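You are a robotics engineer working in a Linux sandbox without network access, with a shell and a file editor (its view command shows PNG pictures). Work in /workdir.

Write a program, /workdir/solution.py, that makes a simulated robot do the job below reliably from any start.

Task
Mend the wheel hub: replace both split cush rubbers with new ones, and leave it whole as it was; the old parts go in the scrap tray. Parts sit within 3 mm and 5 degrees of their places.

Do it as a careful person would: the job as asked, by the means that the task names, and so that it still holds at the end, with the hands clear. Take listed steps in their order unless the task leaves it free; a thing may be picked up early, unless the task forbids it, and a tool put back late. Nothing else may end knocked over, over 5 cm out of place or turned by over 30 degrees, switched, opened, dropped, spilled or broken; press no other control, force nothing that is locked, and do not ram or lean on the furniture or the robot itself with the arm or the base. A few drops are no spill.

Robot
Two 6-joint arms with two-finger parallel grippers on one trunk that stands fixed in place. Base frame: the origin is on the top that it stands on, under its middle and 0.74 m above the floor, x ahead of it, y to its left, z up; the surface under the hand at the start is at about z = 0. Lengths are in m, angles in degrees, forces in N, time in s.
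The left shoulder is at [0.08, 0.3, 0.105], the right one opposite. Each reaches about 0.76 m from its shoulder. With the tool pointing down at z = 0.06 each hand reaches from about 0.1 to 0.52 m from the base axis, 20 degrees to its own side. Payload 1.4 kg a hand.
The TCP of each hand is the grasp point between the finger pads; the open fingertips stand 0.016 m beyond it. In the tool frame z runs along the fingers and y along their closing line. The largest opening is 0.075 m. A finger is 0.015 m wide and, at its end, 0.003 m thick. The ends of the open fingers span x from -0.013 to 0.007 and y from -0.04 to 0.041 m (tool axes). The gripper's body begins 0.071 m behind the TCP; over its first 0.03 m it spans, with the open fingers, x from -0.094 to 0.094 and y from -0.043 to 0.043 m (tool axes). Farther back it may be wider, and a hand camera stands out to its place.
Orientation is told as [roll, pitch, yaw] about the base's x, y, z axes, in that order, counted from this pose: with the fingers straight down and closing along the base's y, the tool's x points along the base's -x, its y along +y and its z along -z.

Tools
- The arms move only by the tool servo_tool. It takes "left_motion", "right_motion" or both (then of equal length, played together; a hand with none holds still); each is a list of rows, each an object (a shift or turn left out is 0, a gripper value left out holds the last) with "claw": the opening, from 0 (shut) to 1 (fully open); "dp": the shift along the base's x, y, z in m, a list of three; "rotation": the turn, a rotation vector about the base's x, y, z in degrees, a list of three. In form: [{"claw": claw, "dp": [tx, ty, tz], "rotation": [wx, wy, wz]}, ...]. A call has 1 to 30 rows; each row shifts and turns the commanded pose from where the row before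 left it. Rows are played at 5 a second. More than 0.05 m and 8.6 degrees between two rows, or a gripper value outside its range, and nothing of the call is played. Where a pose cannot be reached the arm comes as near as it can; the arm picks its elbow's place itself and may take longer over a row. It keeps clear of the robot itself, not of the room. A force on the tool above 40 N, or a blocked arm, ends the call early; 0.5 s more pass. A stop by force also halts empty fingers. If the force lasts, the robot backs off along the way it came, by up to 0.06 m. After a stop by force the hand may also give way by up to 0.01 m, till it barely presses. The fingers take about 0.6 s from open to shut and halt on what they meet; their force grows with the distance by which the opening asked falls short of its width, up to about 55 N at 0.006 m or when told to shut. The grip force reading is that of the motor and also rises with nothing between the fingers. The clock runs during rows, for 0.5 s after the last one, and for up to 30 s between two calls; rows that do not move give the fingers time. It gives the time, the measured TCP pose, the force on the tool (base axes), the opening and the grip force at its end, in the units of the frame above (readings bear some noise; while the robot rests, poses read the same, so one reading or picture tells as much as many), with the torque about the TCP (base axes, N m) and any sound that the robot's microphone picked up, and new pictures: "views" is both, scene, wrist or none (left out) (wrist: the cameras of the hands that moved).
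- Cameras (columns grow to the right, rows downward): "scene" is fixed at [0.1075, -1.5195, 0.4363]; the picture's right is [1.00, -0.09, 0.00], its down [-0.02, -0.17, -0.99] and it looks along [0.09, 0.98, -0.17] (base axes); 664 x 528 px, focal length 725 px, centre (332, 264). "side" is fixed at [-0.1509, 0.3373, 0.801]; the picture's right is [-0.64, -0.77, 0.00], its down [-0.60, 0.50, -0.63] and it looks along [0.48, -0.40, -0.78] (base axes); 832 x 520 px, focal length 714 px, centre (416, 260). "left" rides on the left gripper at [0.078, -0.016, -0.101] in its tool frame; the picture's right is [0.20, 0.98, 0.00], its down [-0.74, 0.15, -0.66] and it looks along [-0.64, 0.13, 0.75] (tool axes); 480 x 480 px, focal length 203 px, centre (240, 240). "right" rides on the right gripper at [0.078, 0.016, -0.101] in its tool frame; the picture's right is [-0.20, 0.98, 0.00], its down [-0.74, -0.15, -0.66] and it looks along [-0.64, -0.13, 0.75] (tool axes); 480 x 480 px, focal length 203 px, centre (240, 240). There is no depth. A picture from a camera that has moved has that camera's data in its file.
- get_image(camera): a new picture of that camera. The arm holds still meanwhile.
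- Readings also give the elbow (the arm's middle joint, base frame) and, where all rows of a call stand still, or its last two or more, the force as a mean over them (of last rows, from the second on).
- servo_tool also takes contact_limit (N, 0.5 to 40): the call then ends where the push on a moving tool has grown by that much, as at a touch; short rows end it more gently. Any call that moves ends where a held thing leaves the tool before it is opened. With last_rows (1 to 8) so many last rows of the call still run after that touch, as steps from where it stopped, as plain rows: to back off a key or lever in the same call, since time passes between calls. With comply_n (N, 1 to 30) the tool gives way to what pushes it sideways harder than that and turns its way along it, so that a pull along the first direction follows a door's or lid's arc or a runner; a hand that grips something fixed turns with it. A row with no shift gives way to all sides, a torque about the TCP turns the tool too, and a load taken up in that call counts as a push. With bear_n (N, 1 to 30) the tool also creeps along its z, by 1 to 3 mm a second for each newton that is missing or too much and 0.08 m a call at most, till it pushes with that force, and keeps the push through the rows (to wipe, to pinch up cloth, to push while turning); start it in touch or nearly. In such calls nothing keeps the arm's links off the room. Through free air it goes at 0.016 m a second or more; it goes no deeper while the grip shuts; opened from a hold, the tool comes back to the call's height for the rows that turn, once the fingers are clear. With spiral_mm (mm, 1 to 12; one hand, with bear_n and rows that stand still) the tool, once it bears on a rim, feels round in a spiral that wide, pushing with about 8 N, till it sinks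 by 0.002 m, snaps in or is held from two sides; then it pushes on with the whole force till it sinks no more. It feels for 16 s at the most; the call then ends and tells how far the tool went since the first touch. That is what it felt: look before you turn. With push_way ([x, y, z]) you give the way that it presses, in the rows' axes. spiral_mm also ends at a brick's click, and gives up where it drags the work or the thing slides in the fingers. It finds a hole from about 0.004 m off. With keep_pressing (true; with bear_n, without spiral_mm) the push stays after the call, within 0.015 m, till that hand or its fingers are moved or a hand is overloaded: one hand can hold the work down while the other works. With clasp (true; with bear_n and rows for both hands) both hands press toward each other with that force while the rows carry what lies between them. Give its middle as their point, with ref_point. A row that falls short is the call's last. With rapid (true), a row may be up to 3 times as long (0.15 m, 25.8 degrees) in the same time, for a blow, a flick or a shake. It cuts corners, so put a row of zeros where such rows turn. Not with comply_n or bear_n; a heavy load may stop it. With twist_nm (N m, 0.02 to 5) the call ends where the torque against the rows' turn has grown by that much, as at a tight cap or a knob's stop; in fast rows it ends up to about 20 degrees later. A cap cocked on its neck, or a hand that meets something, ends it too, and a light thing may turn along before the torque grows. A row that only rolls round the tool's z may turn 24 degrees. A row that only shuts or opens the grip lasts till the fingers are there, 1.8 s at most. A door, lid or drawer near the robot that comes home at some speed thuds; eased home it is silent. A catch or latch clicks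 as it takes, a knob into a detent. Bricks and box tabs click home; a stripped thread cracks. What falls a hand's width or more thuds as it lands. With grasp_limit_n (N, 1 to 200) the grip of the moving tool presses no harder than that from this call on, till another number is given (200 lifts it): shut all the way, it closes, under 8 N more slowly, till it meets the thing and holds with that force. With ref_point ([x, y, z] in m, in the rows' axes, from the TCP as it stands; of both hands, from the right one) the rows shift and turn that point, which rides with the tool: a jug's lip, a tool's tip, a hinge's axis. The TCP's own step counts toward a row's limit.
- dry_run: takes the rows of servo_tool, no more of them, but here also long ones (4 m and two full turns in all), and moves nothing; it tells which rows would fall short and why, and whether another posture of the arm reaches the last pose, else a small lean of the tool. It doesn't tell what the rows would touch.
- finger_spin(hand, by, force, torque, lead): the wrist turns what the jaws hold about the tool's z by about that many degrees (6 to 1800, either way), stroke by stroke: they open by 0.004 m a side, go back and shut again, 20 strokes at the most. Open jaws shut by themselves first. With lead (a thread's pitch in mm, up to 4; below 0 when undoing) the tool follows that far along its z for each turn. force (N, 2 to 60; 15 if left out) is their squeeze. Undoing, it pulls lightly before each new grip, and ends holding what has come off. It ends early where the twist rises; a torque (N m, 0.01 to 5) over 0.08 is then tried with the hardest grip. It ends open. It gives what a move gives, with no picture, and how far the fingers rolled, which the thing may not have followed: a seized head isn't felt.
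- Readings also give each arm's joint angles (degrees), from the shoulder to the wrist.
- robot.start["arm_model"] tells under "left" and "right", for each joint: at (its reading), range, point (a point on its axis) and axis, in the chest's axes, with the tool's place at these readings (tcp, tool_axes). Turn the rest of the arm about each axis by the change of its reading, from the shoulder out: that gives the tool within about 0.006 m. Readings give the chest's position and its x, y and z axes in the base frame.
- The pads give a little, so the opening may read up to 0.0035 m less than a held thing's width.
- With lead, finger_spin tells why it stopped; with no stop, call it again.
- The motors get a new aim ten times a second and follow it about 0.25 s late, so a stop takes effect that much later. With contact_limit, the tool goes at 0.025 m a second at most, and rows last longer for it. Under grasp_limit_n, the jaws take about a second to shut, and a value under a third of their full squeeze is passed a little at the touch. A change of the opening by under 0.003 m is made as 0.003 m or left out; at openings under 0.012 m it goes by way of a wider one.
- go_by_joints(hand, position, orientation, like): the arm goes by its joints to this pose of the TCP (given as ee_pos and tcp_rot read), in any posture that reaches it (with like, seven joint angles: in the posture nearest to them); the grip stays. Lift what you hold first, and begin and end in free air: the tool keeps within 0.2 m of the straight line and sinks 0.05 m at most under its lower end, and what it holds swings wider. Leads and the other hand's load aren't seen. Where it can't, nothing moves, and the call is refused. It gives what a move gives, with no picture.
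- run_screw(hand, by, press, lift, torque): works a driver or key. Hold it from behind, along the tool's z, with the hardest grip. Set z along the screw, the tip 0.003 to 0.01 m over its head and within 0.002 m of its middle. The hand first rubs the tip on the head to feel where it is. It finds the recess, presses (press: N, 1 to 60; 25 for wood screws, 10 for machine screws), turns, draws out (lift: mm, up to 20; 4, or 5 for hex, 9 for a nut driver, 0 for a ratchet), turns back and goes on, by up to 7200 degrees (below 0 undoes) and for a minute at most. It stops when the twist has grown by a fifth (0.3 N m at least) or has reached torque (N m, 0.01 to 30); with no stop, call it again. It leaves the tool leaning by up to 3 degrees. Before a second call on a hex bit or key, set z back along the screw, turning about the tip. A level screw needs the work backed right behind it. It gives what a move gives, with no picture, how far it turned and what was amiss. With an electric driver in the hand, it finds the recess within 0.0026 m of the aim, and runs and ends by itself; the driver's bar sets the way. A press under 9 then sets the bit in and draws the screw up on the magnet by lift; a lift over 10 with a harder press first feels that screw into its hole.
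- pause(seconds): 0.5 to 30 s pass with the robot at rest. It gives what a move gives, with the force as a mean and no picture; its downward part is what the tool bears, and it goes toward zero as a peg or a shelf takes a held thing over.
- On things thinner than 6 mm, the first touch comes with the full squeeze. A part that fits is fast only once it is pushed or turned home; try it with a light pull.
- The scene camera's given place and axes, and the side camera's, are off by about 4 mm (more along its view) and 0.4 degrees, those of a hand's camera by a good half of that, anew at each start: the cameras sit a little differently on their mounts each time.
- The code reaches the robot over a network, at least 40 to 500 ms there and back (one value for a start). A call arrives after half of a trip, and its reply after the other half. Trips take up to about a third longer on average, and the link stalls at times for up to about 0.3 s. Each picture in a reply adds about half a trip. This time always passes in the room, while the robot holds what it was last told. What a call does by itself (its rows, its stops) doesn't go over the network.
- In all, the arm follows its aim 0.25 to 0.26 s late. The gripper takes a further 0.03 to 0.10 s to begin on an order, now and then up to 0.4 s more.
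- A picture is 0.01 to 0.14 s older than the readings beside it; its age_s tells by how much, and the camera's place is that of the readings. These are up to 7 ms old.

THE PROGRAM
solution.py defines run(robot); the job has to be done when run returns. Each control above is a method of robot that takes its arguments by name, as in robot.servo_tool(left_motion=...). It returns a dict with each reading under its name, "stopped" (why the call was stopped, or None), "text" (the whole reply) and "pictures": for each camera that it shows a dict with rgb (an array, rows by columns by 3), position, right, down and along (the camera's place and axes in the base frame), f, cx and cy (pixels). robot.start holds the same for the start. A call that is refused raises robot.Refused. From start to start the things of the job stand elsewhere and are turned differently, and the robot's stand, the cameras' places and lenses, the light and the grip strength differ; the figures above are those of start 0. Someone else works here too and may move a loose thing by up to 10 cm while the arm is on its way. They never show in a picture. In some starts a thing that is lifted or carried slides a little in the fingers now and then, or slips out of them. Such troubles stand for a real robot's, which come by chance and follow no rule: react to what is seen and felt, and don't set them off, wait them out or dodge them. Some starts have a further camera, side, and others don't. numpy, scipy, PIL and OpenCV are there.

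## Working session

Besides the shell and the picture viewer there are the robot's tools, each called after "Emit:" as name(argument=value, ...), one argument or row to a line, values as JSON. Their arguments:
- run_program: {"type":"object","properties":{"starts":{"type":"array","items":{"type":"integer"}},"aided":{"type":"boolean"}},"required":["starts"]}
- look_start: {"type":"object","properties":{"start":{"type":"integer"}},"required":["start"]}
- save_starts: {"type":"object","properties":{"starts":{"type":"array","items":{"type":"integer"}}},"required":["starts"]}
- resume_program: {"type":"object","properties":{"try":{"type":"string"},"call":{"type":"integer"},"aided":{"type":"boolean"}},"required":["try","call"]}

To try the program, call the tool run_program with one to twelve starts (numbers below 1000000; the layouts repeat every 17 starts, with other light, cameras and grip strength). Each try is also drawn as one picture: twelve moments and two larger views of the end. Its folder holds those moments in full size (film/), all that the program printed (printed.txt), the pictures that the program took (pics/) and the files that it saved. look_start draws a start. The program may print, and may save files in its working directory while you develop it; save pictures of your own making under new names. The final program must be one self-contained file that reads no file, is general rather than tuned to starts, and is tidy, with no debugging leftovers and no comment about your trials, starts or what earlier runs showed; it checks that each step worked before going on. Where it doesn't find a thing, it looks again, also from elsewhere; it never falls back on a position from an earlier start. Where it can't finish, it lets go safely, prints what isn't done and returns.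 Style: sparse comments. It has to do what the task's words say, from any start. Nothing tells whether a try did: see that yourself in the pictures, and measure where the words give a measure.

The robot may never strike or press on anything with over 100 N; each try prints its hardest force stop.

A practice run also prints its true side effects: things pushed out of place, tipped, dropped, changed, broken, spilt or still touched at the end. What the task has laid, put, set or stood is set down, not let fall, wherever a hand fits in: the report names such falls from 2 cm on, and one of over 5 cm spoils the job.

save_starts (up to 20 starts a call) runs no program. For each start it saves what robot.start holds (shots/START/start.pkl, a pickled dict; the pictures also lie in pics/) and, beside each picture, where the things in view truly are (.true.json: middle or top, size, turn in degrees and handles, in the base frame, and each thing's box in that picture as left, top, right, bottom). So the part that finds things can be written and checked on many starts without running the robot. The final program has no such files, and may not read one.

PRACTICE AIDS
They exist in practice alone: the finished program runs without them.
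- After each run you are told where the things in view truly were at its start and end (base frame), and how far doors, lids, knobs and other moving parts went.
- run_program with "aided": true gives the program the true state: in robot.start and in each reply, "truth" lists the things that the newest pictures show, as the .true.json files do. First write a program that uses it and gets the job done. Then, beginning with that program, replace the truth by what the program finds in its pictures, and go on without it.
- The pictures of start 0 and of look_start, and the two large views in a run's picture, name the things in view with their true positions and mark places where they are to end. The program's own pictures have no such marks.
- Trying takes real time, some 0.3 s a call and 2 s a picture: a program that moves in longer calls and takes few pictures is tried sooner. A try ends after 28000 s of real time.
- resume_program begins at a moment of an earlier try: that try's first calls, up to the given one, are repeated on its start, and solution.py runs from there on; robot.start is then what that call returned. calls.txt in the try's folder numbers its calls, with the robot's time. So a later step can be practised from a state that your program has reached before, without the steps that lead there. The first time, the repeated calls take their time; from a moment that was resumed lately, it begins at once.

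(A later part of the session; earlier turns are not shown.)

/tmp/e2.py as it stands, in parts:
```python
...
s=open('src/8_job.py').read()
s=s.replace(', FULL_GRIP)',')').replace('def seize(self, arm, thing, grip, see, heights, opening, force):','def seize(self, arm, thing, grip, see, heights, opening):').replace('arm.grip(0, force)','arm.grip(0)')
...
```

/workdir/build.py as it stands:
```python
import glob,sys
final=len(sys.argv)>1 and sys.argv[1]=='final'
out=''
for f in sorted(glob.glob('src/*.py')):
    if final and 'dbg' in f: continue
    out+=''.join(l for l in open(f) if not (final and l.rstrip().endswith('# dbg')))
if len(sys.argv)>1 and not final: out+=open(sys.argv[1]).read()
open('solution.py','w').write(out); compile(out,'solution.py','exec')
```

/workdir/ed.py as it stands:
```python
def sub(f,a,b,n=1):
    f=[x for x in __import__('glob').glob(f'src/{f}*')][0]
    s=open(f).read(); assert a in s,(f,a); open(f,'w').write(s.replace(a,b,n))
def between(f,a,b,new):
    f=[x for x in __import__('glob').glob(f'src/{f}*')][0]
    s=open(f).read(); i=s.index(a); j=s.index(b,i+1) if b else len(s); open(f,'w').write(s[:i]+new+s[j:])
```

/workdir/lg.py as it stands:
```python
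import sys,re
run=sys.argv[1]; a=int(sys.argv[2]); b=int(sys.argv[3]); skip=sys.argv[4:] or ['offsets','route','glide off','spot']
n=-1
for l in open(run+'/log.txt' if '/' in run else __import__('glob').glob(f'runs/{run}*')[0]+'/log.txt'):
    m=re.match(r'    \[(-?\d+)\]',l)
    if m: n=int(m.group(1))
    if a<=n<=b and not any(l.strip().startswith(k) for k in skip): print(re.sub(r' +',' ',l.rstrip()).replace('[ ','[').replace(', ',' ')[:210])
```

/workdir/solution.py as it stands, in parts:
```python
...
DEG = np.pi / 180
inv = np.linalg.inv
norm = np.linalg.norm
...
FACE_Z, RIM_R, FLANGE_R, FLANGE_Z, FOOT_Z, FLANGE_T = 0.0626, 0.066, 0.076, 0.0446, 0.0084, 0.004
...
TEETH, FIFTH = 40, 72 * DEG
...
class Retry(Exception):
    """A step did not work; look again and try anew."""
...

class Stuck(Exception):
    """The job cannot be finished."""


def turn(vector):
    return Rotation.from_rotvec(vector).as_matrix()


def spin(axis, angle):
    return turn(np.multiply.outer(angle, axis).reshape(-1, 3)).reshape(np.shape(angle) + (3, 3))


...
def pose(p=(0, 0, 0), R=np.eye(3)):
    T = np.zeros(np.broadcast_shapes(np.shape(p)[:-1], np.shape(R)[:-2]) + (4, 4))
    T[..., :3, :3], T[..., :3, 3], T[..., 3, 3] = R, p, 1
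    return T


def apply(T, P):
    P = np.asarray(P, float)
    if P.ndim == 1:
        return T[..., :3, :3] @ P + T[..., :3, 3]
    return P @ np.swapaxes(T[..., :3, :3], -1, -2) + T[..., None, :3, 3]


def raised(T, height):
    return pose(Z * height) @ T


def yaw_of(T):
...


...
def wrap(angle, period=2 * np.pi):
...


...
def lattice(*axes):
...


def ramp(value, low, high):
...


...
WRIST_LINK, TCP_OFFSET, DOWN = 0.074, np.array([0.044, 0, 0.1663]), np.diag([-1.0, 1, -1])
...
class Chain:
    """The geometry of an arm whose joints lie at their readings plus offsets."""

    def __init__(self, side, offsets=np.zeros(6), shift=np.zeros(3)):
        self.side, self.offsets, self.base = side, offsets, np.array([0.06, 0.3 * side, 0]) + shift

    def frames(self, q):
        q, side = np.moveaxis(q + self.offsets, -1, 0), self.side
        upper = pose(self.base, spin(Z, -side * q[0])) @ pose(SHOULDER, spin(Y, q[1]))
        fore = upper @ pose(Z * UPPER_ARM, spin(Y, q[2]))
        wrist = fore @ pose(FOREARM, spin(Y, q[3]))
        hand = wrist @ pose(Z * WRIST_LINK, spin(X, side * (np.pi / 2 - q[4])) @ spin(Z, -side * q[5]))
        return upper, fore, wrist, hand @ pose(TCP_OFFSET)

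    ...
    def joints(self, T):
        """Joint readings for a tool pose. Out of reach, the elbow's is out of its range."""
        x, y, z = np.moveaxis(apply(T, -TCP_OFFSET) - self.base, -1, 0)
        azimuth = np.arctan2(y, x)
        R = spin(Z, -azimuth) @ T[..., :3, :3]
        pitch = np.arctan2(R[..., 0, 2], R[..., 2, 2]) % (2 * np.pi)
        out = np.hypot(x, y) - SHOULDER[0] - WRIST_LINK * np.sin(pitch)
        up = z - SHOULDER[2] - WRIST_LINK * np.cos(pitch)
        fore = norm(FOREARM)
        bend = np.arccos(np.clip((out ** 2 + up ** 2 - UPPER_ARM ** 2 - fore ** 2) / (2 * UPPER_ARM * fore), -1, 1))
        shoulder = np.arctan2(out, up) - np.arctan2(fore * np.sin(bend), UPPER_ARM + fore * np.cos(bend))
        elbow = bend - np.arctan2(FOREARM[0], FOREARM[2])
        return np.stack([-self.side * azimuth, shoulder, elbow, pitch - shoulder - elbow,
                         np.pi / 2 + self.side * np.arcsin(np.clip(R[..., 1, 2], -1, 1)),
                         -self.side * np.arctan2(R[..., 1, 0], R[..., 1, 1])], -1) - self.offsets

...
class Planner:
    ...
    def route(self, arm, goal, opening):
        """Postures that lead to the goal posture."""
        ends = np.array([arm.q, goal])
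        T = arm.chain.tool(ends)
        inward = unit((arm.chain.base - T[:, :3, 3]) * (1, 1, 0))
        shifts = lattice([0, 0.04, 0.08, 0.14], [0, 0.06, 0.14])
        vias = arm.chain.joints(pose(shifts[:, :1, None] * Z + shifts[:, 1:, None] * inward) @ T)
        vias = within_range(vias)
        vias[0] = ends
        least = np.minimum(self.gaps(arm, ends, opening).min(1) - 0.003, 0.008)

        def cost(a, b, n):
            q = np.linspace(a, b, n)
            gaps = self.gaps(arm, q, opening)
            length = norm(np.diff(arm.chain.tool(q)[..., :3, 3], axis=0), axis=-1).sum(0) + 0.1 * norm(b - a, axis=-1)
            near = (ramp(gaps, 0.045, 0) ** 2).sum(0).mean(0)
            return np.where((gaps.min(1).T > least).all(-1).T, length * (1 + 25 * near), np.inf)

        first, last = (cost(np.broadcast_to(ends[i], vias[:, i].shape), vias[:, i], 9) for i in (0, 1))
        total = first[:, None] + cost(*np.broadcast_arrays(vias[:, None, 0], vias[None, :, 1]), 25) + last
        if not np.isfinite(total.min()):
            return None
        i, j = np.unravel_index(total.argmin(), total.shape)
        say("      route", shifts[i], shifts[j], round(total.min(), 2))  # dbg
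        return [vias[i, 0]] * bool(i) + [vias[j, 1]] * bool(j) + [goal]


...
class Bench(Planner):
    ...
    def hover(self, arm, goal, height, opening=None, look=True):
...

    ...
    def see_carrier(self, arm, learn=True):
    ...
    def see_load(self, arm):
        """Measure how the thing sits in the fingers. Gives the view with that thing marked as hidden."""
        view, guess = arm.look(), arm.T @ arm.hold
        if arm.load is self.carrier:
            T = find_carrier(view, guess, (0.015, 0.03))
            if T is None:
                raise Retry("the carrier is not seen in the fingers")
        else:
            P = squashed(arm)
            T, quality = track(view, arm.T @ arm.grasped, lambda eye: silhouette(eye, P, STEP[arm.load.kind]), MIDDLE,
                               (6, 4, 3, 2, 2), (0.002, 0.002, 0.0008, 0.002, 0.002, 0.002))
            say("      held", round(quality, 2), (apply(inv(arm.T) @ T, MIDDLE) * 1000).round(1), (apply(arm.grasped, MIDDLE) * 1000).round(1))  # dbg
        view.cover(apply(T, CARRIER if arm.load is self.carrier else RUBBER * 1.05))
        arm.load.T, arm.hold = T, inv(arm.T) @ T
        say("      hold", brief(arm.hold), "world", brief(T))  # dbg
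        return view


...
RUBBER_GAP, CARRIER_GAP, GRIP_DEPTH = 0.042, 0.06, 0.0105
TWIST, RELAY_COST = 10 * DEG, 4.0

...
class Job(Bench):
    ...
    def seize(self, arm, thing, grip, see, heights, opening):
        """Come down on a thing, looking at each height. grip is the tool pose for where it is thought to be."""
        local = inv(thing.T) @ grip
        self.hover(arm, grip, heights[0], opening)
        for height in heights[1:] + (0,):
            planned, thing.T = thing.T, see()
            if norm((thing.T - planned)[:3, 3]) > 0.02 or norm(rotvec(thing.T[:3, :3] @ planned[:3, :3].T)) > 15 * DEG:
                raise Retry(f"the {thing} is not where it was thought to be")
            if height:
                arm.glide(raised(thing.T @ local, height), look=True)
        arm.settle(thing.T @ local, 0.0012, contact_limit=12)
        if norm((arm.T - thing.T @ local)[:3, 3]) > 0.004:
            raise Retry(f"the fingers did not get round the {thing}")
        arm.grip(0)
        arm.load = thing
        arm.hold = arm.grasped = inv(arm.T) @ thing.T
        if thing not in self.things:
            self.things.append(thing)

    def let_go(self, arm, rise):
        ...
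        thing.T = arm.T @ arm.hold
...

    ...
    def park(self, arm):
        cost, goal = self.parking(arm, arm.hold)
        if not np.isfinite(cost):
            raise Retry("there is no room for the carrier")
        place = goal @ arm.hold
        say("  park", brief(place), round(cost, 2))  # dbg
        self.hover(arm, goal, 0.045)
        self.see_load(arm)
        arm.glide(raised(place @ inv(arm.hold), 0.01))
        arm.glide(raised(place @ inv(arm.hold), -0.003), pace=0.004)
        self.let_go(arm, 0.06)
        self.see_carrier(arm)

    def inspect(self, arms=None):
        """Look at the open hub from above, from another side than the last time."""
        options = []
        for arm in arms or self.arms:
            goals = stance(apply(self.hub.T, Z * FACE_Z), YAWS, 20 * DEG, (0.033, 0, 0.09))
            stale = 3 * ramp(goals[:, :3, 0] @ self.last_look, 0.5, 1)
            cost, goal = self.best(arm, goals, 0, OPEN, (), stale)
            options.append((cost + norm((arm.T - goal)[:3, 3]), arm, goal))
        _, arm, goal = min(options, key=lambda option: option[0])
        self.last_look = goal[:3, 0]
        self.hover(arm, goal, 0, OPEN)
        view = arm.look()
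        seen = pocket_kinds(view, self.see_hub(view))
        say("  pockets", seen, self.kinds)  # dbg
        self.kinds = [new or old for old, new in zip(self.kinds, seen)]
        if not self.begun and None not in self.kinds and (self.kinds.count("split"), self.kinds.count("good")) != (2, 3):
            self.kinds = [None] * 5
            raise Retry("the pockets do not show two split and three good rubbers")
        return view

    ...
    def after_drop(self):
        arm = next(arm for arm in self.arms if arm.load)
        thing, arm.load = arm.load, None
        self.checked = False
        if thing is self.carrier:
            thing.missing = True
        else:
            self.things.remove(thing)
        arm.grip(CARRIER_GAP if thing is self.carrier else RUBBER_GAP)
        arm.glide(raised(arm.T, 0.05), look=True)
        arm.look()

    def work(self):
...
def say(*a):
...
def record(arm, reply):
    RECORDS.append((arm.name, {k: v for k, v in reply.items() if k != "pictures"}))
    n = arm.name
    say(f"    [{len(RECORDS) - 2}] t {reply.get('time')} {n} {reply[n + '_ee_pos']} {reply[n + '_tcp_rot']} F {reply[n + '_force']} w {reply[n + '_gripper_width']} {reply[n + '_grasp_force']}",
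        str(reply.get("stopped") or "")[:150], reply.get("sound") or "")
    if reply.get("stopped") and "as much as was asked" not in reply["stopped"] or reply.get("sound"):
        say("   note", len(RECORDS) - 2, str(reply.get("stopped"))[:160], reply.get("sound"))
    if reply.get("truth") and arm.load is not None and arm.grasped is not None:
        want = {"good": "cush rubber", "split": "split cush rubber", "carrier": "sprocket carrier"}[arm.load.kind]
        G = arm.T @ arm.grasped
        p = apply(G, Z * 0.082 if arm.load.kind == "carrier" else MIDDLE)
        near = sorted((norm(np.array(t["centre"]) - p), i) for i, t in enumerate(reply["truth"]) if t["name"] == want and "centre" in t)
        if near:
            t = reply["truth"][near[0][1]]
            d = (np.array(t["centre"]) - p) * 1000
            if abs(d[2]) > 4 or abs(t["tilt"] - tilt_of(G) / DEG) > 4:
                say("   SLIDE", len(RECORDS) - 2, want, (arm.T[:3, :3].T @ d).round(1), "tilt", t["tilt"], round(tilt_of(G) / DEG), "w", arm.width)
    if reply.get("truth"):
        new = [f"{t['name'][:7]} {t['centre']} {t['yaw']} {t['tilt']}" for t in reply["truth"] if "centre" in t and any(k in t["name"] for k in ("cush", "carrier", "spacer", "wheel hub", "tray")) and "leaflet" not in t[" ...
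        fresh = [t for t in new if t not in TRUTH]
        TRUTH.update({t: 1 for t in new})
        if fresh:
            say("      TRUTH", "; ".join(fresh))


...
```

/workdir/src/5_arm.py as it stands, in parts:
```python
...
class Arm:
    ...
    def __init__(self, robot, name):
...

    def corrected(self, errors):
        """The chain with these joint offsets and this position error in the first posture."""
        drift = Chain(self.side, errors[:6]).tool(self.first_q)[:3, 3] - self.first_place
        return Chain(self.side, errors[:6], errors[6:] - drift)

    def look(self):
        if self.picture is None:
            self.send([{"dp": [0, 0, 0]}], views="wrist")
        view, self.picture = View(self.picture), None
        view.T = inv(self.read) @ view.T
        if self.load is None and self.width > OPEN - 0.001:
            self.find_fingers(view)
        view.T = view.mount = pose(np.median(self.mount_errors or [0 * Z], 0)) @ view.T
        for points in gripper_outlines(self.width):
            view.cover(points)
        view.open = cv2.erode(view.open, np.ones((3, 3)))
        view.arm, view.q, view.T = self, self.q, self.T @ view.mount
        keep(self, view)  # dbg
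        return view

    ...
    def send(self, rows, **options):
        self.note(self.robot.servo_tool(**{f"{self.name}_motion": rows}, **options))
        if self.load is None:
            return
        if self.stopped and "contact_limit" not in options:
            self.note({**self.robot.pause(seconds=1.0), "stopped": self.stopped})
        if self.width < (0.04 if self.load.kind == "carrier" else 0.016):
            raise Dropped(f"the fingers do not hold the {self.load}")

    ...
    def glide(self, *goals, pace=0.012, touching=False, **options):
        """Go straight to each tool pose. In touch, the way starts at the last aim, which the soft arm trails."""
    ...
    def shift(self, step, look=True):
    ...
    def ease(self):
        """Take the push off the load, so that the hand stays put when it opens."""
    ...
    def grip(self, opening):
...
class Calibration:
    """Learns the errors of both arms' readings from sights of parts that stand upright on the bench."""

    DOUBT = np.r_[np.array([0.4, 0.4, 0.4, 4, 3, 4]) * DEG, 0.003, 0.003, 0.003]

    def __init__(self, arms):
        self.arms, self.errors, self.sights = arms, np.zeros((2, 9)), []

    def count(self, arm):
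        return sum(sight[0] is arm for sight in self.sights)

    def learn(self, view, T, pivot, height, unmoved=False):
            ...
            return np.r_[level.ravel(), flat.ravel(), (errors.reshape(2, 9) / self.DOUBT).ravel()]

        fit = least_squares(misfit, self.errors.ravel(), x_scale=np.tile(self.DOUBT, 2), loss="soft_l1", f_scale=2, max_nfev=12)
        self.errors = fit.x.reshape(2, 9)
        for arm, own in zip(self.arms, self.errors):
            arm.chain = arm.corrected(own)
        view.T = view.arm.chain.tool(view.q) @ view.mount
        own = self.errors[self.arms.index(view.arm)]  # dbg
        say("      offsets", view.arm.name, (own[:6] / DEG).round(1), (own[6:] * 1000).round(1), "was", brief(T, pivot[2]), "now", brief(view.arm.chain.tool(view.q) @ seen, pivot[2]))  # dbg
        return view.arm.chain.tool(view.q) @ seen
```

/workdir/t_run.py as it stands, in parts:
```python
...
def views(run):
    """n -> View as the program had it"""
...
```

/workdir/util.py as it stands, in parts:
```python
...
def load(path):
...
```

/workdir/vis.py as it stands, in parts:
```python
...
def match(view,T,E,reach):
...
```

```bash
cd /workdir && grep -h -c SLIDE runs/019*/log.txt | tr '\n' ' '; grep SLIDE runs/019*/log.txt | cut -c6-150 | head -30; python3 lg.py 019_start17 11 22 | cut -c1-260;  python3 lg.py 019_start21 9 14| cut -c1-260; python3 lg.py 019_start21 24 30| cut -c1-260
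```

```text
0 0 9 4 0 2 0 4 019_start14/log.txt:   SLIDE 13 sprocket carrier [5.6 6.  7.4] tilt 1 3 w 0.0475
019_start14/log.txt:   SLIDE 14 sprocket carrier [5.3 5.6 7.2] tilt 1 0 w 0.0475
019_start14/log.txt:   SLIDE 15 sprocket carrier [7.5 5.6 6.9] tilt 2 0 w 0.0475
019_start14/log.txt:   SLIDE 84 cush rubber [ 3.  -0.9 -4.2] tilt 2 1 w 0.025
019_start14/log.txt:   SLIDE 95 sprocket carrier [ 0.4 10.8  6.9] tilt 1 3 w 0.0474
019_start14/log.txt:   SLIDE 96 sprocket carrier [ 0.6 10.6  6.9] tilt 0 2 w 0.0474
019_start14/log.txt:   SLIDE 100 sprocket carrier [3.8 0.9 0.6] tilt 5 0 w 0.0475
019_start14/log.txt:   SLIDE 101 sprocket carrier [3.7 1.  1.1] tilt 5 0 w 0.0474
019_start14/log.txt:   SLIDE 102 sprocket carrier [ 3.5  0.9 -0.1] tilt 5 0 w 0.0474
019_start15/log.txt:   SLIDE 14 sprocket carrier [ 9.7 -7.   5.2] tilt 0 0 w 0.047
019_start15/log.txt:   SLIDE 15 sprocket carrier [ 9.7 -6.4  4.6] tilt 1 1 w 0.047
019_start15/log.txt:   SLIDE 90 sprocket carrier [10.7 -5.   3.3] tilt 0 0 w 0.0476
019_start15/log.txt:   SLIDE 91 sprocket carrier [10.4 -4.1  3.1] tilt 0 1 w 0.0476
019_start17/log.txt:   SLIDE 15 sprocket carrier [ 25.6 -18.5  49.3] tilt 0 1 w 0.0
019_start17/log.txt:   SLIDE 16 sprocket carrier [ 25.6 -18.4  49.3] tilt 0 1 w 0.0
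019_start21/log.txt:   SLIDE 11 sprocket carrier [ 8.9  0.9 23.5] tilt 0 0 w 0.0248
019_start21/log.txt:   SLIDE 12 sprocket carrier [ 9.   1.  23.6] tilt 0 0 w 0.0248
019_start21/log.txt:   SLIDE 26 sprocket carrier [16.2  9.5 94.9] tilt 0 7 w 0.0
019_start21/log.txt:   SLIDE 27 sprocket carrier [16.2  9.5 94.9] tilt 0 7 w 0.0
 [11] t 28.6 right [0.3093 -0.0095 0.1099] [0.7 -14.1 39.1] F [-2.2 -0.4 -1.5] w 0.06 0.1
 [12] t 29.7 right [0.3091 -0.0094 0.1101] [0.7 -14.1 39.1] F [0.3 0.2 1.1] w 0.0475 54.8
 [13] t 31.9 right [0.3075 -0.0126 0.1418] [0.5 -12.9 39.2] F [-2.1 -2.4 -8.0] w 0.0475 55.3
 TRUTH sprocke [0.307 -0.004 0.113] -90.0 1; axle sp [0.308 -0.003 0.143] -90.0 1
 lift [-2.1 -2.4 -8. ]
 [14] t 32.8 right [0.3079 -0.0093 0.1462] [0.7 -13.6 39.2] F [-1.2 -1.8 -8.2] w 0.0475 55.4
 TRUTH sprocke [0.309 -0.001 0.117] -90.0 1; axle sp [0.31 -0.001 0.147] -90.0 1
 carrier [311.8 1.4 126.3] rot [-0. 0.4 0.7] 0.85
 hold [24.8 0.2 106. ] rot [50.9 -156.6 -7. ] world [311.3 1.3 36.3] rot [-0. 0.4 0.7]
 park [250. -196. -56.] rot [0. -0. -9.] 0.64
 [15] t 36.1 right [0.2472 -0.1998 0.108] [1.0 -15.7 29.2] F [0.2 0.4 2.0] w 0.0 26.6 stopped in row 12 (right hand): the held thing left the tool; the commanded pose is now the measured one
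 note 15 stopped in row 12 (right hand): the held thing left the tool; the commanded pose is now the measured one None
 SLIDE 15 sprocket carrier [25.6 -18.5 49.3] tilt 0 1 w 0.0
 TRUTH cush ru [0.356 0.0 0.062] -90.0 0; cush ru [0.324 -0.044 0.062] -90.0 0; sprocke [0.253 -0.214 0.026] -99.0 0; axle sp [0.305 -0.26 0.047] 20.0 90; split c [0.324 0.044 0.062] -90.0 0
 [16] t 37.7 right [0.2472 -0.1999 0.108] [1.0 -15.7 29.2] F [0.2 1.6 0.3] w 0.0 26.7 stopped in row 12 (right hand): the held thing left the tool; the commanded pose is now the measured one
 note 16 stopped in row 12 (right hand): the held thing left the tool; the commanded pose is now the measured one None
 SLIDE 16 sprocket carrier [25.6 -18.4 49.3] tilt 0 1 w 0.0
 TRUTH axle sp [0.396 -0.313 0.013] 111.0 90
! 16 the fingers do not hold the carrier
 [17] t 39.0 right [0.2472 -0.1998 0.108] [0.9 -15.7 29.3] F [-1.5 0.6 0.8] w 0.0601 0.1
 [18] t 40.8 right [0.2465 -0.1988 0.1572] [1.0 -15.8 29.4] F [-1.0 -1.4 -0.6] w 0.0601 0.0
 [19] t 43.9 right [0.2248 -0.4161 0.2116] [-0.3 -25.2 -35.3] F [0.5 -0.4 1.8] w 0.0601 0.1
 [20] t 46.6 left [0.2331 0.157 0.2207] [1.2 -26.0 -41.2] F [-1.8 0.6 -3.6] w 0.075 0.1
 [21] t 49.3 left [0.2592 0.3362 0.2125] [0.2 -25.1 9.7] F [1.3 0.0 1.1] w 0.075 0.1
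 [22] t 53.0 right [0.2208 -0.1631 0.2193] [0.8 -23.1 42.6] F [0.6 0.6 1.3] w 0.075 0.1
 carrier [257.7 -213.3 33.3] rot [-0.6 -0.3 -8.8] 0.88
 carrier [257.7 -212.8 34.1] rot [-0. -0.2 -8.4] 0.98
 [9] t 28.8 right [0.3066 -0.0522 0.1106] [1.8 -7.9 34.0] F [2.0 2.7 0.7] w 0.0598 0.1
 [10] t 30.2 right [0.3064 -0.0525 0.1115] [2.1 -8.0 33.9] F [-0.6 0.4 0.5] w 0.0476 51.0
 [11] t 32.4 right [0.3075 -0.0516 0.1359] [2.1 -8.0 33.9] F [-1.8 -0.9 -1.8] w 0.0248 50.9 stopped in row 5 (right hand): the held thing left the tool; the commanded pose is now the measured one
 note 11 stopped in row 5 (right hand): the held thing left the tool; the commanded pose is now the measured one None
 SLIDE 11 sprocket carrier [8.9 0.9 23.5] tilt 0 0 w 0.0248
 TRUTH axle sp [0.31 -0.05 0.115] -90.0 0
 [12] t 34.2 right [0.3076 -0.0516 0.136] [2.1 -8.0 33.9] F [-1.9 -2.1 -1.0] w 0.0248 51.4 stopped in row 5 (right hand): the held thing left the tool; the commanded pose is now the measured one
 note 12 stopped in row 5 (right hand): the held thing left the tool; the commanded pose is now the measured one None
 SLIDE 12 sprocket carrier [9. 1. 23.6] tilt 0 0 w 0.0248
! 12 the fingers do not hold the carrier
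 [13] t 35.6 right [0.3076 -0.0517 0.136] [2.1 -8.0 33.9] F [-0.3 1.2 0.1] w 0.0598 0.0
 [14] t 37.6 right [0.3081 -0.0509 0.1862] [2.1 -8.2 34.0] F [-1.3 -1.8 -1.7] w 0.0598 0.1
 [24] t 64.4 right [0.3057 -0.0512 0.1443] [1.8 -7.4 34.3] F [-1.6 -2.4 -9.3] w 0.0476 51.0
 TRUTH sprocke [0.31 -0.05 0.114] -90.0 0; axle sp [0.31 -0.049 0.144] -90.0 0
 lift [-1.6 -2.4 -9.3]
 [25] t 65.6 right [0.3055 -0.0516 0.1461] [1.9 -7.4 33.9] F [0.4 -0.4 -8.9] w 0.0476 51.3
 TRUTH sprocke [0.309 -0.05 0.116] -90.0 0; axle sp [0.31 -0.049 0.146] -91.0 0
 carrier [312.7 -47.4 124.6] rot [-0.1 0.3 -0. ] 0.83
 hold [11.1 0.3 109.5] rot [53.6 -163.9 -3.4] world [312.3 -47.5 34.6] rot [-0.1 0.3 -0. ]
 park [330. -260. -56.] rot [-0. 0. -29.2] 0.64
 [26] t 68.3 right [0.2875 -0.0792 0.2262] [3.3 -14.3 32.6] F [-0.2 1.4 0.1] w 0.0 34.7 stopped in row 5 (right hand): the held thing left the tool; the commanded pose is now the measured one
 note 26 stopped in row 5 (right hand): the held thing left the tool; the commanded pose is now the measured one None
 SLIDE 26 sprocket carrier [16.2 9.5 94.9] tilt 0 7 w 0.0
 TRUTH cush ru [0.324 -0.094 0.062] -90.0 1; sprocke [0.298 -0.059 0.102] -91.0 0; axle sp [0.298 -0.059 0.132] -91.0 0; split c [0.272 -0.077 0.062] -90.0 1
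 [27] t 70.2 right [0.2875 -0.0792 0.2262] [3.3 -14.3 32.6] F [0.5 1.8 -0.3] w 0.0 35.1 stopped in row 5 (right hand): the held thing left the tool; the commanded pose is now the measured one
 note 27 stopped in row 5 (right hand): the held thing left the tool; the commanded pose is now the measured one None
 SLIDE 27 sprocket carrier [16.2 9.5 94.9] tilt 0 7 w 0.0
! 27 the fingers do not hold the carrier
 [28] t 71.8 right [0.2873 -0.079 0.2261] [3.3 -14.3 32.6] F [-0.4 1.1 -0.2] w 0.0605 0.0
 [29] t 73.8 right [0.3363 -0.0344 0.291] [6.5 -30.2 31.3] F [-3.0 -4.1 -4.9] w 0.0605 0.2
 [30] t 78.4 right [0.2241 -0.4148 0.2103] [0.0 -24.8 -35.1] F [1.0 -0.3 0.7] w 0.0605 0.1
```

```bash
cd /workdir && cat t_run.py; python3 lg.py 019_start14 6 19 route spot "glide off" | cut -c1-200
```

```text
import pickle, glob, json, numpy as np, cv2
import solution as S, util
def views(run):
    """n -> View as the program had it"""
    R,K=pickle.load(open(run+'/log.pkl','rb'))
    pics=[(f[:-5],json.load(open(f))) for f in sorted(glob.glob(run+'/pics/*.json')) if 'true' not in f]
    out={}
    for k in K:
        for f,d in pics:
            if f.endswith(k['name']) and np.allclose(d['position'],k['position'],atol=1e-6):
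                v=S.View(util.load(f)); 
                v.T=S.inv(k['tool'])@k['T']
                for p in S.gripper_outlines(k['width']): v.cover(p)
                v.open=cv2.erode(v.open,np.ones((3,3))); v.T=k['T']; v.tool=k['tool']; v.width=k['width']; v.file=f
                v.truth=R[k['n']+1][1].get('truth'); out[k['n']]=v; break
    return out
 [6] t 22.9 right [0.1915 -0.1558 0.1802] [1.9 -10.1 41.7] F [2.4 2.2 2.4] w 0.075 0.1
 take carrier right [1.79 1.02] [58. 9. 96. 69. 88. 25.]
 [7] t 25.3 right [0.1974 -0.0408 0.1619] [3.7 -4.1 33.6] F [-0.7 -3.1 -1.9] w 0.06 0.1
 carrier [211.9 -47.8 93. ] rot [0.3 0.4 0.4] 0.94
 offsets right [0.1 0.2 0.1 5.1 1.9 -1.7] [-0.8 0.2 -3.9] was [211.9 -47.8 93. ] rot [0.3 0.4 0.4] now [211.2 -47.2 90.9] rot [0.2 0.1 -0.3]
 share 0.88
 [8] t 27.3 right [0.1944 -0.0299 0.1354] [4.1 -4.1 33.7] F [1.1 1.4 1.4] w 0.06 0.0
 carrier [210.5 -46.4 90.4] rot [0.3 0.1 -0.2] 0.9
 offsets right [0.2 0.2 0.1 5.1 2. -1.5] [-1. 0.2 -4.1] was [210.5 -46.4 90.4] rot [0.3 0.1 -0.2] now [210.5 -46.5 90.2] rot [0.2 0.1 -0.5]
 share 0.83
 [9] t 29.3 right [0.1942 -0.0325 0.1164] [4.0 -4.0 33.6] F [0.6 2.1 0.7] w 0.06 0.0
 [10] t 30.7 right [0.195 -0.0325 0.1168] [4.0 -4.2 34.0] F [1.5 5.1 2.7] w 0.0475 49.8
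 [11] t 33.1 right [0.1983 -0.0301 0.1496] [4.3 -4.8 33.9] F [0.0 -1.4 -8.3] w 0.0475 50.0
 TRUTH sprocke [0.214 -0.045 0.114] -90.0 1; axle sp [0.213 -0.046 0.144] -90.0 1
 lift [0. -1.4 -8.3]
 [12] t 34.3 right [0.1947 -0.0315 0.1524] [4.1 -4.3 34.1] F [0.6 0.3 -8.4] w 0.0475 49.8
 TRUTH sprocke [0.211 -0.047 0.117] -90.0 0; axle sp [0.211 -0.048 0.147] -90.0 0
 carrier [211.5 -45.5 126.1] rot [0.5 0.1 -0.7] 0.91
 hold [-3. 0.5 109.2] rot [56.4 -170.8 0.6] world [211.3 -44.8 36.1] rot [0.5 0.1 -0.7]
 park [-86. -164. -56.] rot [0. 0. 105.6] 0.96
 [13] t 41.9 right [-0.1313 -0.1674 0.1299] [1.9 -8.0 140.3] F [3.6 -2.5 -8.6] w 0.0475 49.9
 SLIDE 13 sprocket carrier [5.6 6. 7.4] tilt 1 3 w 0.0475
 TRUTH sprocke [-0.092 -0.175 0.088] 16.0 1; axle sp [-0.091 -0.175 0.118] 16.0 1
 [14] t 43.1 right [-0.1334 -0.165 0.1078] [1.8 -5.7 140.3] F [0.1 -0.7 -5.3] w 0.0475 50.0
 SLIDE 14 sprocket carrier [5.3 5.6 7.2] tilt 1 0 w 0.0475
 TRUTH sprocke [-0.093 -0.173 0.067] 16.0 1; axle sp [-0.093 -0.173 0.097] 16.0 1
 carrier [-94.2 -165.4 82.8] rot [0.9 -0. 105.5] 0.81
 hold [-3.2 1.8 109.1] rot [-56.3 170.8 -0.9] world [-95.1 -164.7 -7.2] rot [0.9 -0. 105.5]
 [15] t 45.2 right [-0.1242 -0.1617 0.0692] [1.7 -5.3 140.2] F [-0.3 0.7 -5.5] w 0.0475 50.1
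 SLIDE 15 sprocket carrier [7.5 5.6 6.9] tilt 2 0 w 0.0475
 TRUTH sprocke [-0.082 -0.172 0.029] 16.0 2; axle sp [-0.082 -0.171 0.059] 16.0 2
 [16] t 47.0 right [-0.1233 -0.1646 0.0628] [1.6 -4.6 140.6] F [-4.7 3.8 26.9] w 0.0474 49.3
 TRUTH sprocke [-0.082 -0.172 0.026] 16.0 0; axle sp [-0.081 -0.173 0.056] 16.0 0
 [17] t 48.4 right [-0.1222 -0.1652 0.0594] [1.9 -4.2 140.5] F [-2.1 4.2 14.5] w 0.0602 0.0
 [18] t 50.6 right [-0.1216 -0.1652 0.1162] [1.8 -3.6 140.6] F [1.0 -0.7 -1.5] w 0.0605 0.0
 carrier [-83.9 -163.4 42.2] rot [2.2 -0.8 105.4] 0.89
 offsets right [0.1 0.1 0.1 5.5 1.9 -1.3] [-1. 0.5 -4.6] was [-83.9 -163.4 42.2] rot [2.2 -0.8 105.4] now [-80.9 -165. 41.3] rot [1.9 -0.6 105.2]
 share 0.85
 [19] t 56.5 right [0.1924 -0.0281 0.1738] [2.7 -25.5 58.5] F [0.2 0.2 1.3] w 0.075 0.1
 TRUTH cush ru [0.256 -0.05 0.062] -90.0 0; cush ru [0.224 -0.094 0.062] -90.0 0; split c [0.224 -0.006 0.062] -90.0 0
 hub [212.6 -47.8 61.7] rot [0.2 0.4 -1.1] 0.94
 offsets right [0.1 0.2 0.1 5.4 2. -1.9] [-0.7 0.4 -4.4] was [212.6 -47.8 61.7] rot [0.2 0.4 -1.1] now [213.9 -47. 62.1] rot [0.1 0.1 -0.6]
 pockets ['good' 'split' 'good' 'split' 'good'] [None None None None None]
 grasp split rubber left 0.89 lean 0 [65. 25. 84. 68. 90. -13.]
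```

```bash
cd /workdir && cat > t_cal6.py <<'EOF'
import pickle, re, sys, glob, numpy as np
import solution as S
from solution import *
def sights(run):
    R,K=pickle.load(open(run+'/log.pkl','rb'))
    tool={k['n']:k for k in K}; out=[]; n=-1; known={}
    first={}
    for name,r in R[:2]: first[name]=r
    last=None
    for l in open(run+'/log.txt'):
        m=re.match(r'    \[(-?\d+)\]',l)
        if m:
            n=int(m.group(1)); name,r=R[n+1]
            for t in r.get('truth') or []:
                if 'centre' in t and t['name'] in('wheel hub','sprocket carrier'): known[t['name']]=t
            if r.get('truth'): tr=r['truth']
        m=re.match(r'      (hub|carrier|rubber) \[(.*?)\] rot \[(.*?)\] (.*)',l)
        if m and n in tool and n>6:
            p=np.array(m.group(2).split(),float)/1000; rv=np.array(m.group(3).split(),float)*DEG
            ql=max(float(x) for x in re.findall(r'[\d.]+',m.group(4)))
            if ql<0.8: continue
            kind=m.group(1)
            T=pose(p,turn(rv)); seen=inv(tool[n]['tool'])@T
            if kind=='rubber':
                c=min((np.array(t['centre']) for t in tr if t['name']=='cush rubber' and 'centre' in t),key=lambda c:norm(c-p),default=None)
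                if c is None or norm(c-p)>.03: continue
                yaw=None
            else:
                t=known.get({'hub':'wheel hub','carrier':'sprocket carrier'}[kind])
                if t is None or t['tilt'] or (kind=='carrier' and (t['centre'][2] not in (0.026,0.082) or r[name+'_gripper_width']<.05)): continue
                c=np.array(t['centre'])+Z*({'hub':FACE_Z-0.033,'carrier':0.008}[kind]); yaw=(t['yaw']+90)*DEG
            Rm=Rotation.from_euler("xyz", r[f"{name}_tcp_rot"], degrees=True).as_matrix()
            q=Chain(1 if name=='left' else -1).joints(pose(r[name+'_ee_pos'],Rm@DOWN))
            out.append((name,n,kind,q,seen,c,yaw))
    return out,first
def fit(ss,side,tilt,prior):
    def model(x,q):
        ch=Chain(side,x[:6]); b=ch.base
        return pose(b+x[6:9],turn(np.r_[x[9:11]*tilt,0]))@pose(-b)@ch.tool(q)
    def res(x,raw=False):
        o=[]
        for _,n,kind,q,seen,c,yaw in ss:
            T=model(x,q)@seen
            r=np.r_[(T[:3,3]-c)*1000, np.zeros(3) if yaw is None else np.r_[T[:2,2]/DEG*3,wrap(yaw_of(T)-yaw,FIFTH)/DEG*1.5]]
            o.append(r*(1 if raw or kind!='hub' else .4))
        return np.array(o) if raw else np.r_[np.ravel(o),x/np.r_[np.array([prior]*3+[6]*3)*DEG,[.05]*3,[3*DEG]*2]]
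    x=least_squares(res,np.zeros(11),x_scale=0.01).x
    return x,res(x,True),model
for pre in sys.argv[1:]:
  for run in sorted(glob.glob('runs/'+pre+'*')):
    allss,first=sights(run)
    for name,side in(('left',1),('right',-1)):
        ss=[s for s in allss if s[0]==name]
        if len(ss)<4: continue
        span=np.ptp([s[3][0] for s in ss])/DEG
        if span<60: continue
        for tilt,prior in((0,.4),(0,4),(1,.4)):
            x,r,model=fit(ss,side,tilt,prior)
            r0=first[name];T0=pose(r0[name+'_ee_pos'],Rotation.from_euler("xyz", r0[f"{name}_tcp_rot"], degrees=True).as_matrix()@DOWN)
            d0=(model(x,Chain(side).joints(T0))-T0)[:3,3]*1000
            print(run[5:],name,len(ss),int(span),'tilt' if tilt else prior,(x[:6]/DEG).round(1),(x[6:9]*1000).round(0),(x[9:]/DEG).round(1),'d0',d0.round(0),'max',np.abs(r).max(0).round(1))
EOF
python3 t_cal6.py 019 017_start8
```

```text
019_start14 left 18 70 0.4 [ 0.7  0.2  0.   4.  -0.3 -0.2] [17.  4. -4.] [0. 0.] d0 [ 0. -0. -2.] max [1.3 1.6 3.2 1.3 2.3 0.8]
019_start14 left 18 70 4 [ 0.9  0.2 -0.   4.  -0.2 -0. ] [18.  5. -4.] [0. 0.] d0 [ 1. -1. -2.] max [1.4 1.4 3.4 0.9 2.4 0.7]
019_start14 left 18 70 tilt [ 0.1  0.   0.   4.2 -1.2 -1. ] [18.  3. -3.] [ 0.7 -1. ] d0 [-2. -1.  6.] max [1.  1.4 2.8 0.7 0.9 0.5]
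019_start14 right 22 117 0.4 [ 0.9  0.4  0.3  5.4  1.7 -1.3] [24.  3. -8.] [0. 0.] d0 [ 1.  2. -6.] max [1.3 1.3 6.3 3.7 3.7 0.6]
019_start14 right 22 117 4 [ 1.1  0.5  0.6  4.9  1.8 -1.2] [24.  2. -6.] [0. 0.] d0 [ 2.  2. -6.] max [1.3 1.2 6.3 3.6 3.8 0.5]
019_start14 right 22 117 tilt [ 0.1  0.7  0.3  5.1  0.7 -2.2] [25.  2. -8.] [-0.1 -1.5] d0 [-0. -1.  0.] max [1.5 1.  2.6 0.8 0.8 0.5]
019_start15 left 39 60 0.4 [1.  0.1 0.  1.  3.  0.2] [ 3. -2. -2.] [0. 0.] d0 [-1.  1. -2.] max [1.  2.3 3.6 2.2 2.5 0.6]
019_start15 left 39 60 4 [1.1 0.1 0.  1.  3.1 0.3] [ 3. -2. -2.] [0. 0.] d0 [-1.  0. -2.] max [1.2 2.3 3.6 2.2 2.6 0.6]
019_start15 left 39 60 tilt [ 0.6  0.6  0.   1.   2.1 -0.1] [ 5. -1. -2.] [ 0.3 -1.2] d0 [-2.  1.  2.] max [0.9 1.7 1.9 1.3 2.1 0.7]
019_start16 right 20 63 0.4 [ 0.4  0.1 -0.3 -0.7  1.1 -0.3] [-4.  1. -1.] [0. 0.] d0 [-0.  0. -1.] max [1.1 0.7 2.  0.6 1.4 0.8]
019_start16 right 20 63 4 [ 0.5  0.2 -0.7 -0.3  1.2 -0.2] [-4.  1. -2.] [0. 0.] d0 [-0.  0. -1.] max [1.  0.9 2.  0.6 1.3 0.8]
019_start16 right 20 63 tilt [ 0.3  0.4 -0.3 -0.7  1.  -0.4] [-4.  1. -1.] [ 0.  -0.3] d0 [-0.  0. -1.] max [1.1 0.7 2.  0.7 1.3 0.8]
019_start21 right 36 66 0.4 [ 0.6  0.1 -0.5  0.6  1.6 -1.3] [ 0.  2. -3.] [0. 0.] d0 [-0. -0. -1.] max [2.2 1.5 3.1 1.4 2.  0.9]
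019_start21 right 36 66 4 [ 0.6  0.1 -1.   1.   1.7 -1.3] [-0.  2. -4.] [0. 0.] d0 [-1. -0. -1.] max [1.9 1.5 3.1 1.4 2.  0.9]
019_start21 right 36 66 tilt [ 0.4  0.2 -0.4  0.6  1.3 -1.3] [ 1.  2. -3.] [-0.2 -0.5] d0 [-1. -0.  1.] max [2.2 0.9 3.2 1.  1.7 0.8]
017_start8 left 57 204 0.4 [-0.9  0.1  0.4  7.9 -1.   0.7] [32. -2. -6.] [0. 0.] d0 [-2.  0.  1.] max [2.4 3.8 3.7 2.2 1.7 0.7]
017_start8 left 57 204 4 [-1.   0.1  1.   7.4 -1.   0.6] [32. -2. -3.] [0. 0.] d0 [-2.  0.  1.] max [2.7 3.9 3.6 2.2 1.6 0.7]
017_start8 left 57 204 tilt [-1.3 -0.   0.4  8.  -1.4  0.3] [33. -1. -6.] [ 0.4 -0.3] d0 [-3.  1.  3.] max [3.  4.3 2.9 1.5 1.9 0.7]
```

```bash
cd /workdir && ls runs/019_start17/o0[0-2]* runs/019_start17/o1[12]*; python3 - <<'EOF'
import t_run, numpy as np, cv2, solution as S
V=t_run.views('runs/019_start17')
print(sorted(V))
ims=[]
for n in (8,18,22,max(k for k in V if k<115), max(V)):
    ims.append(cv2.resize(V[n].picture['rgb'],None,fx=1.3,fy=1.3,interpolation=cv2.INTER_CUBIC))
ims.append(ims[0]*0)
cv2.imwrite('v/m.png',np.vstack([np.hstack(ims[:3]),np.hstack(ims[3:])])[...,::-1])
EOF
```

```text
runs/019_start17/o000_left.jpg
runs/019_start17/o000_right.jpg
runs/019_start17/o001_left.jpg
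runs/019_start17/o002_right.jpg
runs/019_start17/o004_left.jpg
runs/019_start17/o006_right.jpg
runs/019_start17/o007_right.jpg
runs/019_start17/o008_right.jpg
runs/019_start17/o014_right.jpg
runs/019_start17/o018_right.jpg
runs/019_start17/o020_left.jpg
runs/019_start17/o022_right.jpg
runs/019_start17/o023_right.jpg
runs/019_start17/o025_left.jpg
runs/019_start17/o026_left.jpg
runs/019_start17/o113_right.jpg
runs/019_start17/o114_right.jpg
runs/019_start17/o118_right.jpg
runs/019_start17/o119_right.jpg
runs/019_start17/o120_right.jpg
runs/019_start17/o121_right.jpg
runs/019_start17/o122_right.jpg
runs/019_start17/o123_right.jpg
runs/019_start17/o124_right.jpg
runs/019_start17/o125_right.jpg
runs/019_start17/o128_right.jpg
[0, 1, 2, 4, 6, 7, 8, 14, 18, 20, 22, 23, 25, 26, 34, 35, 40, 41, 42, 48, 49, 54, 57, 58, 61, 62, 67, 68, 69, 70, 71, 72, 73, 74, 75, 76, 79, 80, 82, 83, 84, 89, 90, 91, 92, 93, 94, 95, 96, 97, 98, 99, 100, 103, 105, 107, 108, 109, 113, 114, 118, 119, 120, 121, 122, 123, 124, 125, 128]
```

View /workdir/v/m.png

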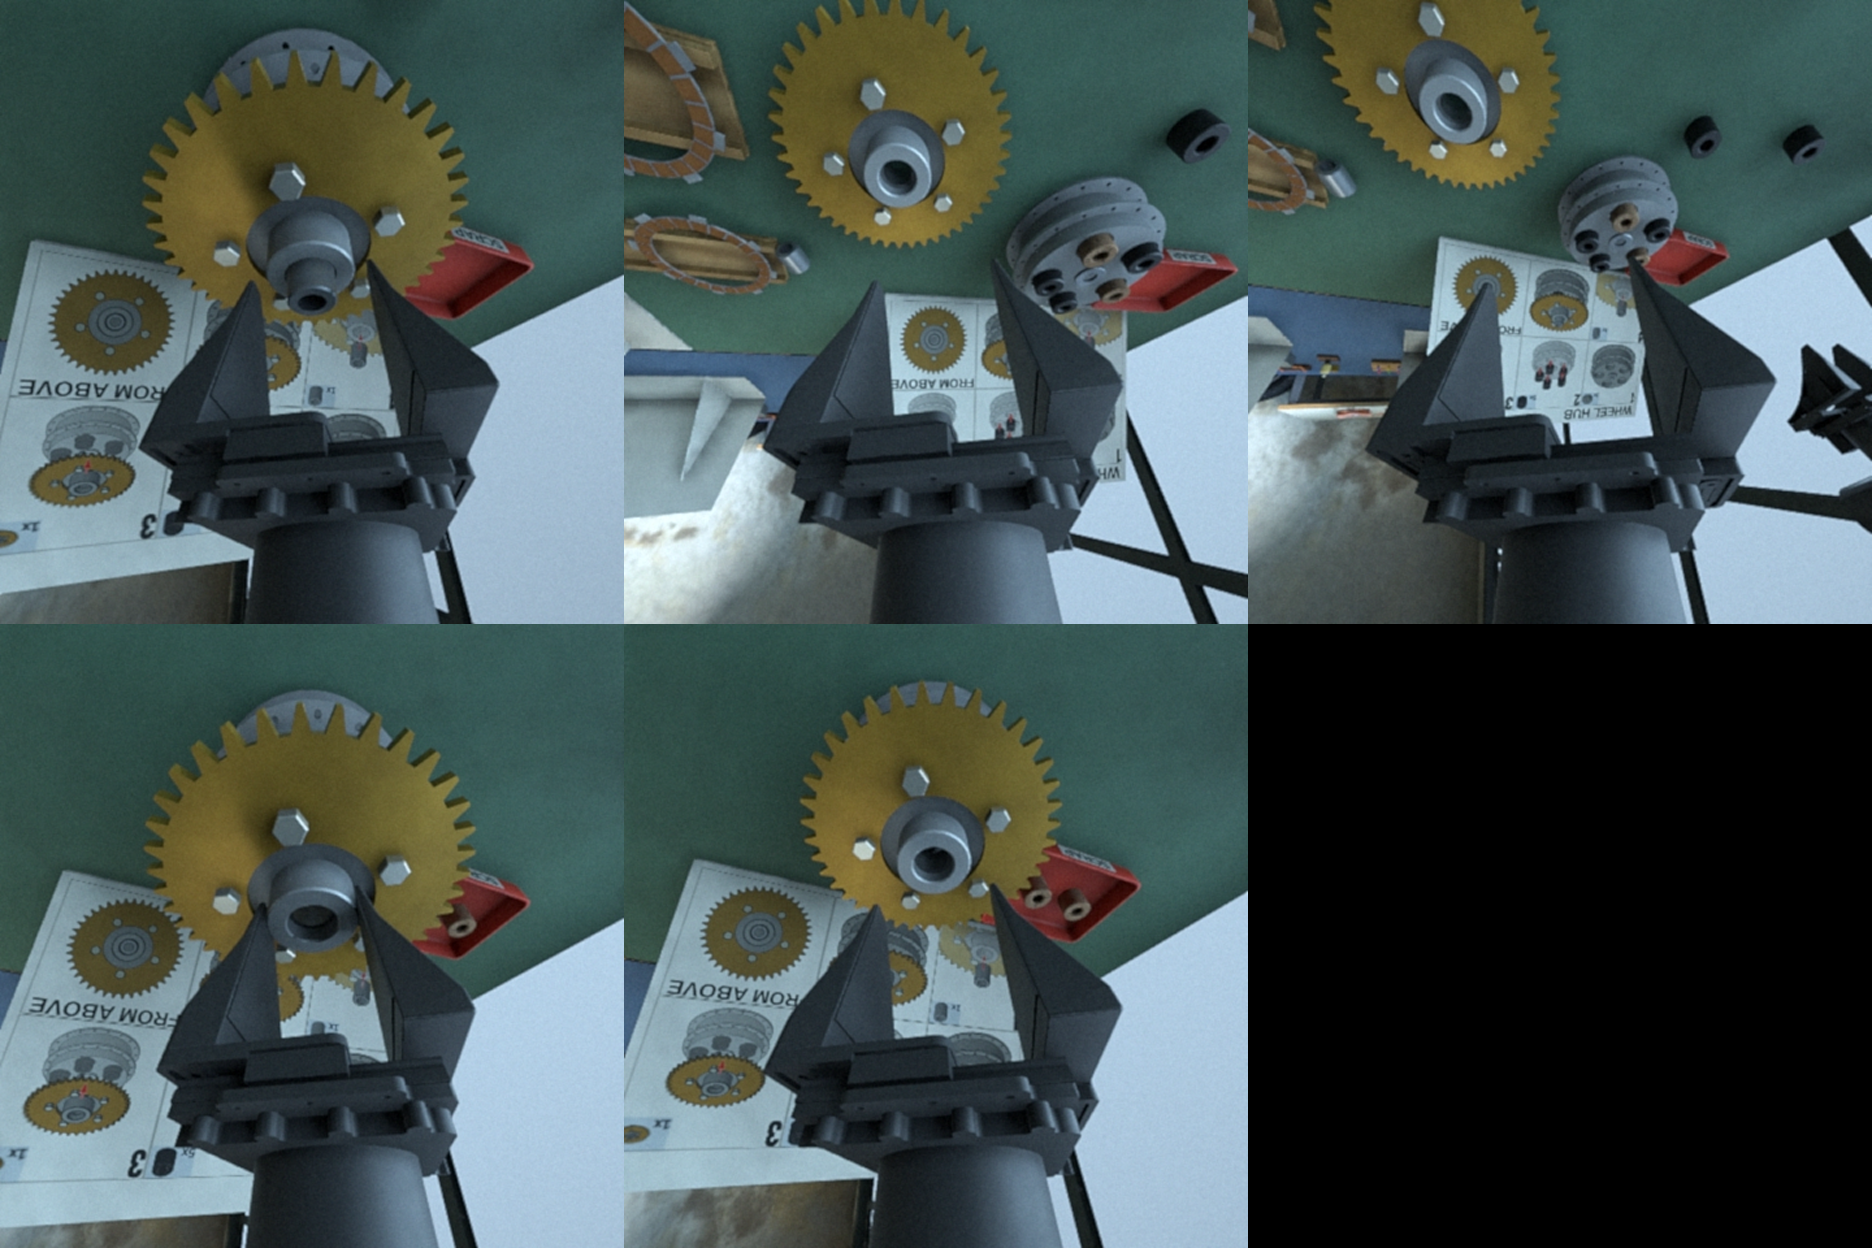

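```bash
cd /workdir && cat > /tmp/e3.py <<'EOF'
from ed import *
# base tilt in the arm model
between('4', '    def __init__(self, side', '    def frames(', '''    def __init__(self, side, offsets=np.zeros(6), shift=np.zeros(3), tilt=(0, 0)):
        self.side, self.offsets, self.base = side, offsets, np.array([0.06, 0.3 * side, 0]) + shift
        self.stand = pose(self.base, turn([*tilt, 0]))

''')
sub('4', 'upper = pose(self.base, spin(Z, -side * q[0]))', 'upper = self.stand @ pose(R=spin(Z, -side * q[0]))')
sub('4', '''        x, y, z = np.moveaxis(apply(T, -TCP_OFFSET) - self.base, -1, 0)
''', '''        T = inv(self.stand) @ T
        x, y, z = np.moveaxis(apply(T, -TCP_OFFSET), -1, 0)
''')
between('5', '    def corrected(', '    def look(', '''    def corrected(self, errors):
        """The chain with these joint offsets, this position error in the first posture and this tilt of its base."""
        drift = Chain(self.side, errors[:6], tilt=errors[9:]).tool(self.first_q)[:3, 3] - self.first_place
        return Chain(self.side, errors[:6], errors[6:9] - drift, errors[9:])

''')
sub('5', 'DOUBT = np.r_[np.array([0.4, 0.4, 0.4, 4, 3, 4]) * DEG, 0.003, 0.003, 0.003]', 'DOUBT = np.r_[np.array([0.8, 0.4, 0.4, 4, 3, 3]) * DEG, 0.002, 0.002, 0.003, 0.6 * DEG, 0.6 * DEG]')
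s=open('src/5_arm.py').read().replace('(2, 9)','(2, -1)').replace('np.zeros((2, -1))','np.zeros((2, len(self.DOUBT)))').replace('(own[6:] * 1000).round(1)','(own[6:9] * 1000).round(1), (own[9:] / DEG).round(1)')
open('src/5_arm.py','w').write(s)
sub('5', '''        if self.width < (0.04 if self.load.kind == "carrier" else 0.016):''', '''        if self.width < (0.043 if self.load.kind == "carrier" else 0.016):''')
# low carry
between('6', '        shifts = lattice([0, 0.04', '        vias = arm.chain.joints', '''        shifts = lattice([0, 0.015, 0.04, 0.08, 0.14], [0, 0.06, 0.14])
        comfort, climb = (0.025, 5 * shifts[:, 0]) if arm.load else (0.045, 0)
''')
sub('6', 'near = (ramp(gaps, 0.045, 0) ** 2)', 'near = (ramp(gaps, comfort, 0) ** 2)')
sub('6', 'first, last = (cost(np.broadcast_to(ends[i], vias[:, i].shape), vias[:, i], 9) for i in (0, 1))', 'first, last = (cost(np.broadcast_to(ends[i], vias[:, i].shape), vias[:, i], 9) + climb for i in (0, 1))')
sub('8', '        arm.grip(0)\n', '        arm.grip(CARRIER_SQUEEZE if thing is self.carrier else 0)\n')
sub('8', 'TWIST, RELAY_COST', 'CARRIER_SQUEEZE = 0.039  # Full force on the boss, yet never so narrow as to pinch the spacer.\nTWIST, RELAY_COST')
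between('8', '        self.hover(arm, goal, 0.045)\n        self.see_load(arm)\n        arm.glide(raised(place', '    def inspect(', '''        self.hover(arm, goal, 0.03)
        with contextlib.suppress(Unseen):
            self.see_load(arm)
        arm.glide(raised(place @ inv(arm.hold), 0.011))
        hanging = min(arm.force[2], -4)
        for _ in range(7):
            arm.shift(-0.004 * Z, look=False)
            if arm.force[2] > hanging + 9:
                break
        say("  down", round(1000 * (arm.T @ arm.hold - place)[2, 3], 1), arm.force)  # dbg
        arm.ease()
        self.let_go(arm, 0.06)
        self.see_carrier(arm)

''')
sub('1', 'class Stuck(', '''class Unseen(Retry):
    """A picture does not show what it should."""


class Stuck(''')
sub('7', 'raise Retry("the carrier is not seen in the fingers")', 'raise Unseen("the carrier is not seen in the fingers")')
sub('8', '''        arm.glide(raised(arm.T, 0.05), look=True)
        arm.look()
''', '''        arm.glide(raised(arm.T, np.clip(0.17 - arm.T[2, 3], 0, 0.05)))
''')
sub('9', 'if abs(d[2]) > 4 or', 'if abs(d[2]) > 4 + 5 * (arm.load.kind == "carrier") or')
EOF
python3 /tmp/e3.py && python3 build.py && grep -n "Chain(" solution.py | head; python3 - <<'EOF'
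import solution as S, numpy as np
c=S.Chain(1,np.array([.01,.02,0,.1,.03,.02]),np.array([.02,0,-.004]),(0.02,-0.015))
q=np.array([[.3,.2,1.6,1.0,1.5,.4],[-1.3,.1,1.9,.7,1.4,-.4]])
print(np.abs(c.joints(c.tool(q))-q).max())
EOF
```

```text
680:        self.chain = self.nominal = Chain(self.side)
703:        drift = Chain(self.side, errors[:6], tilt=errors[9:]).tool(self.first_q)[:3, 3] - self.first_place
704:        return Chain(self.side, errors[:6], errors[6:9] - drift, errors[9:])
7.771561172376096e-16
```

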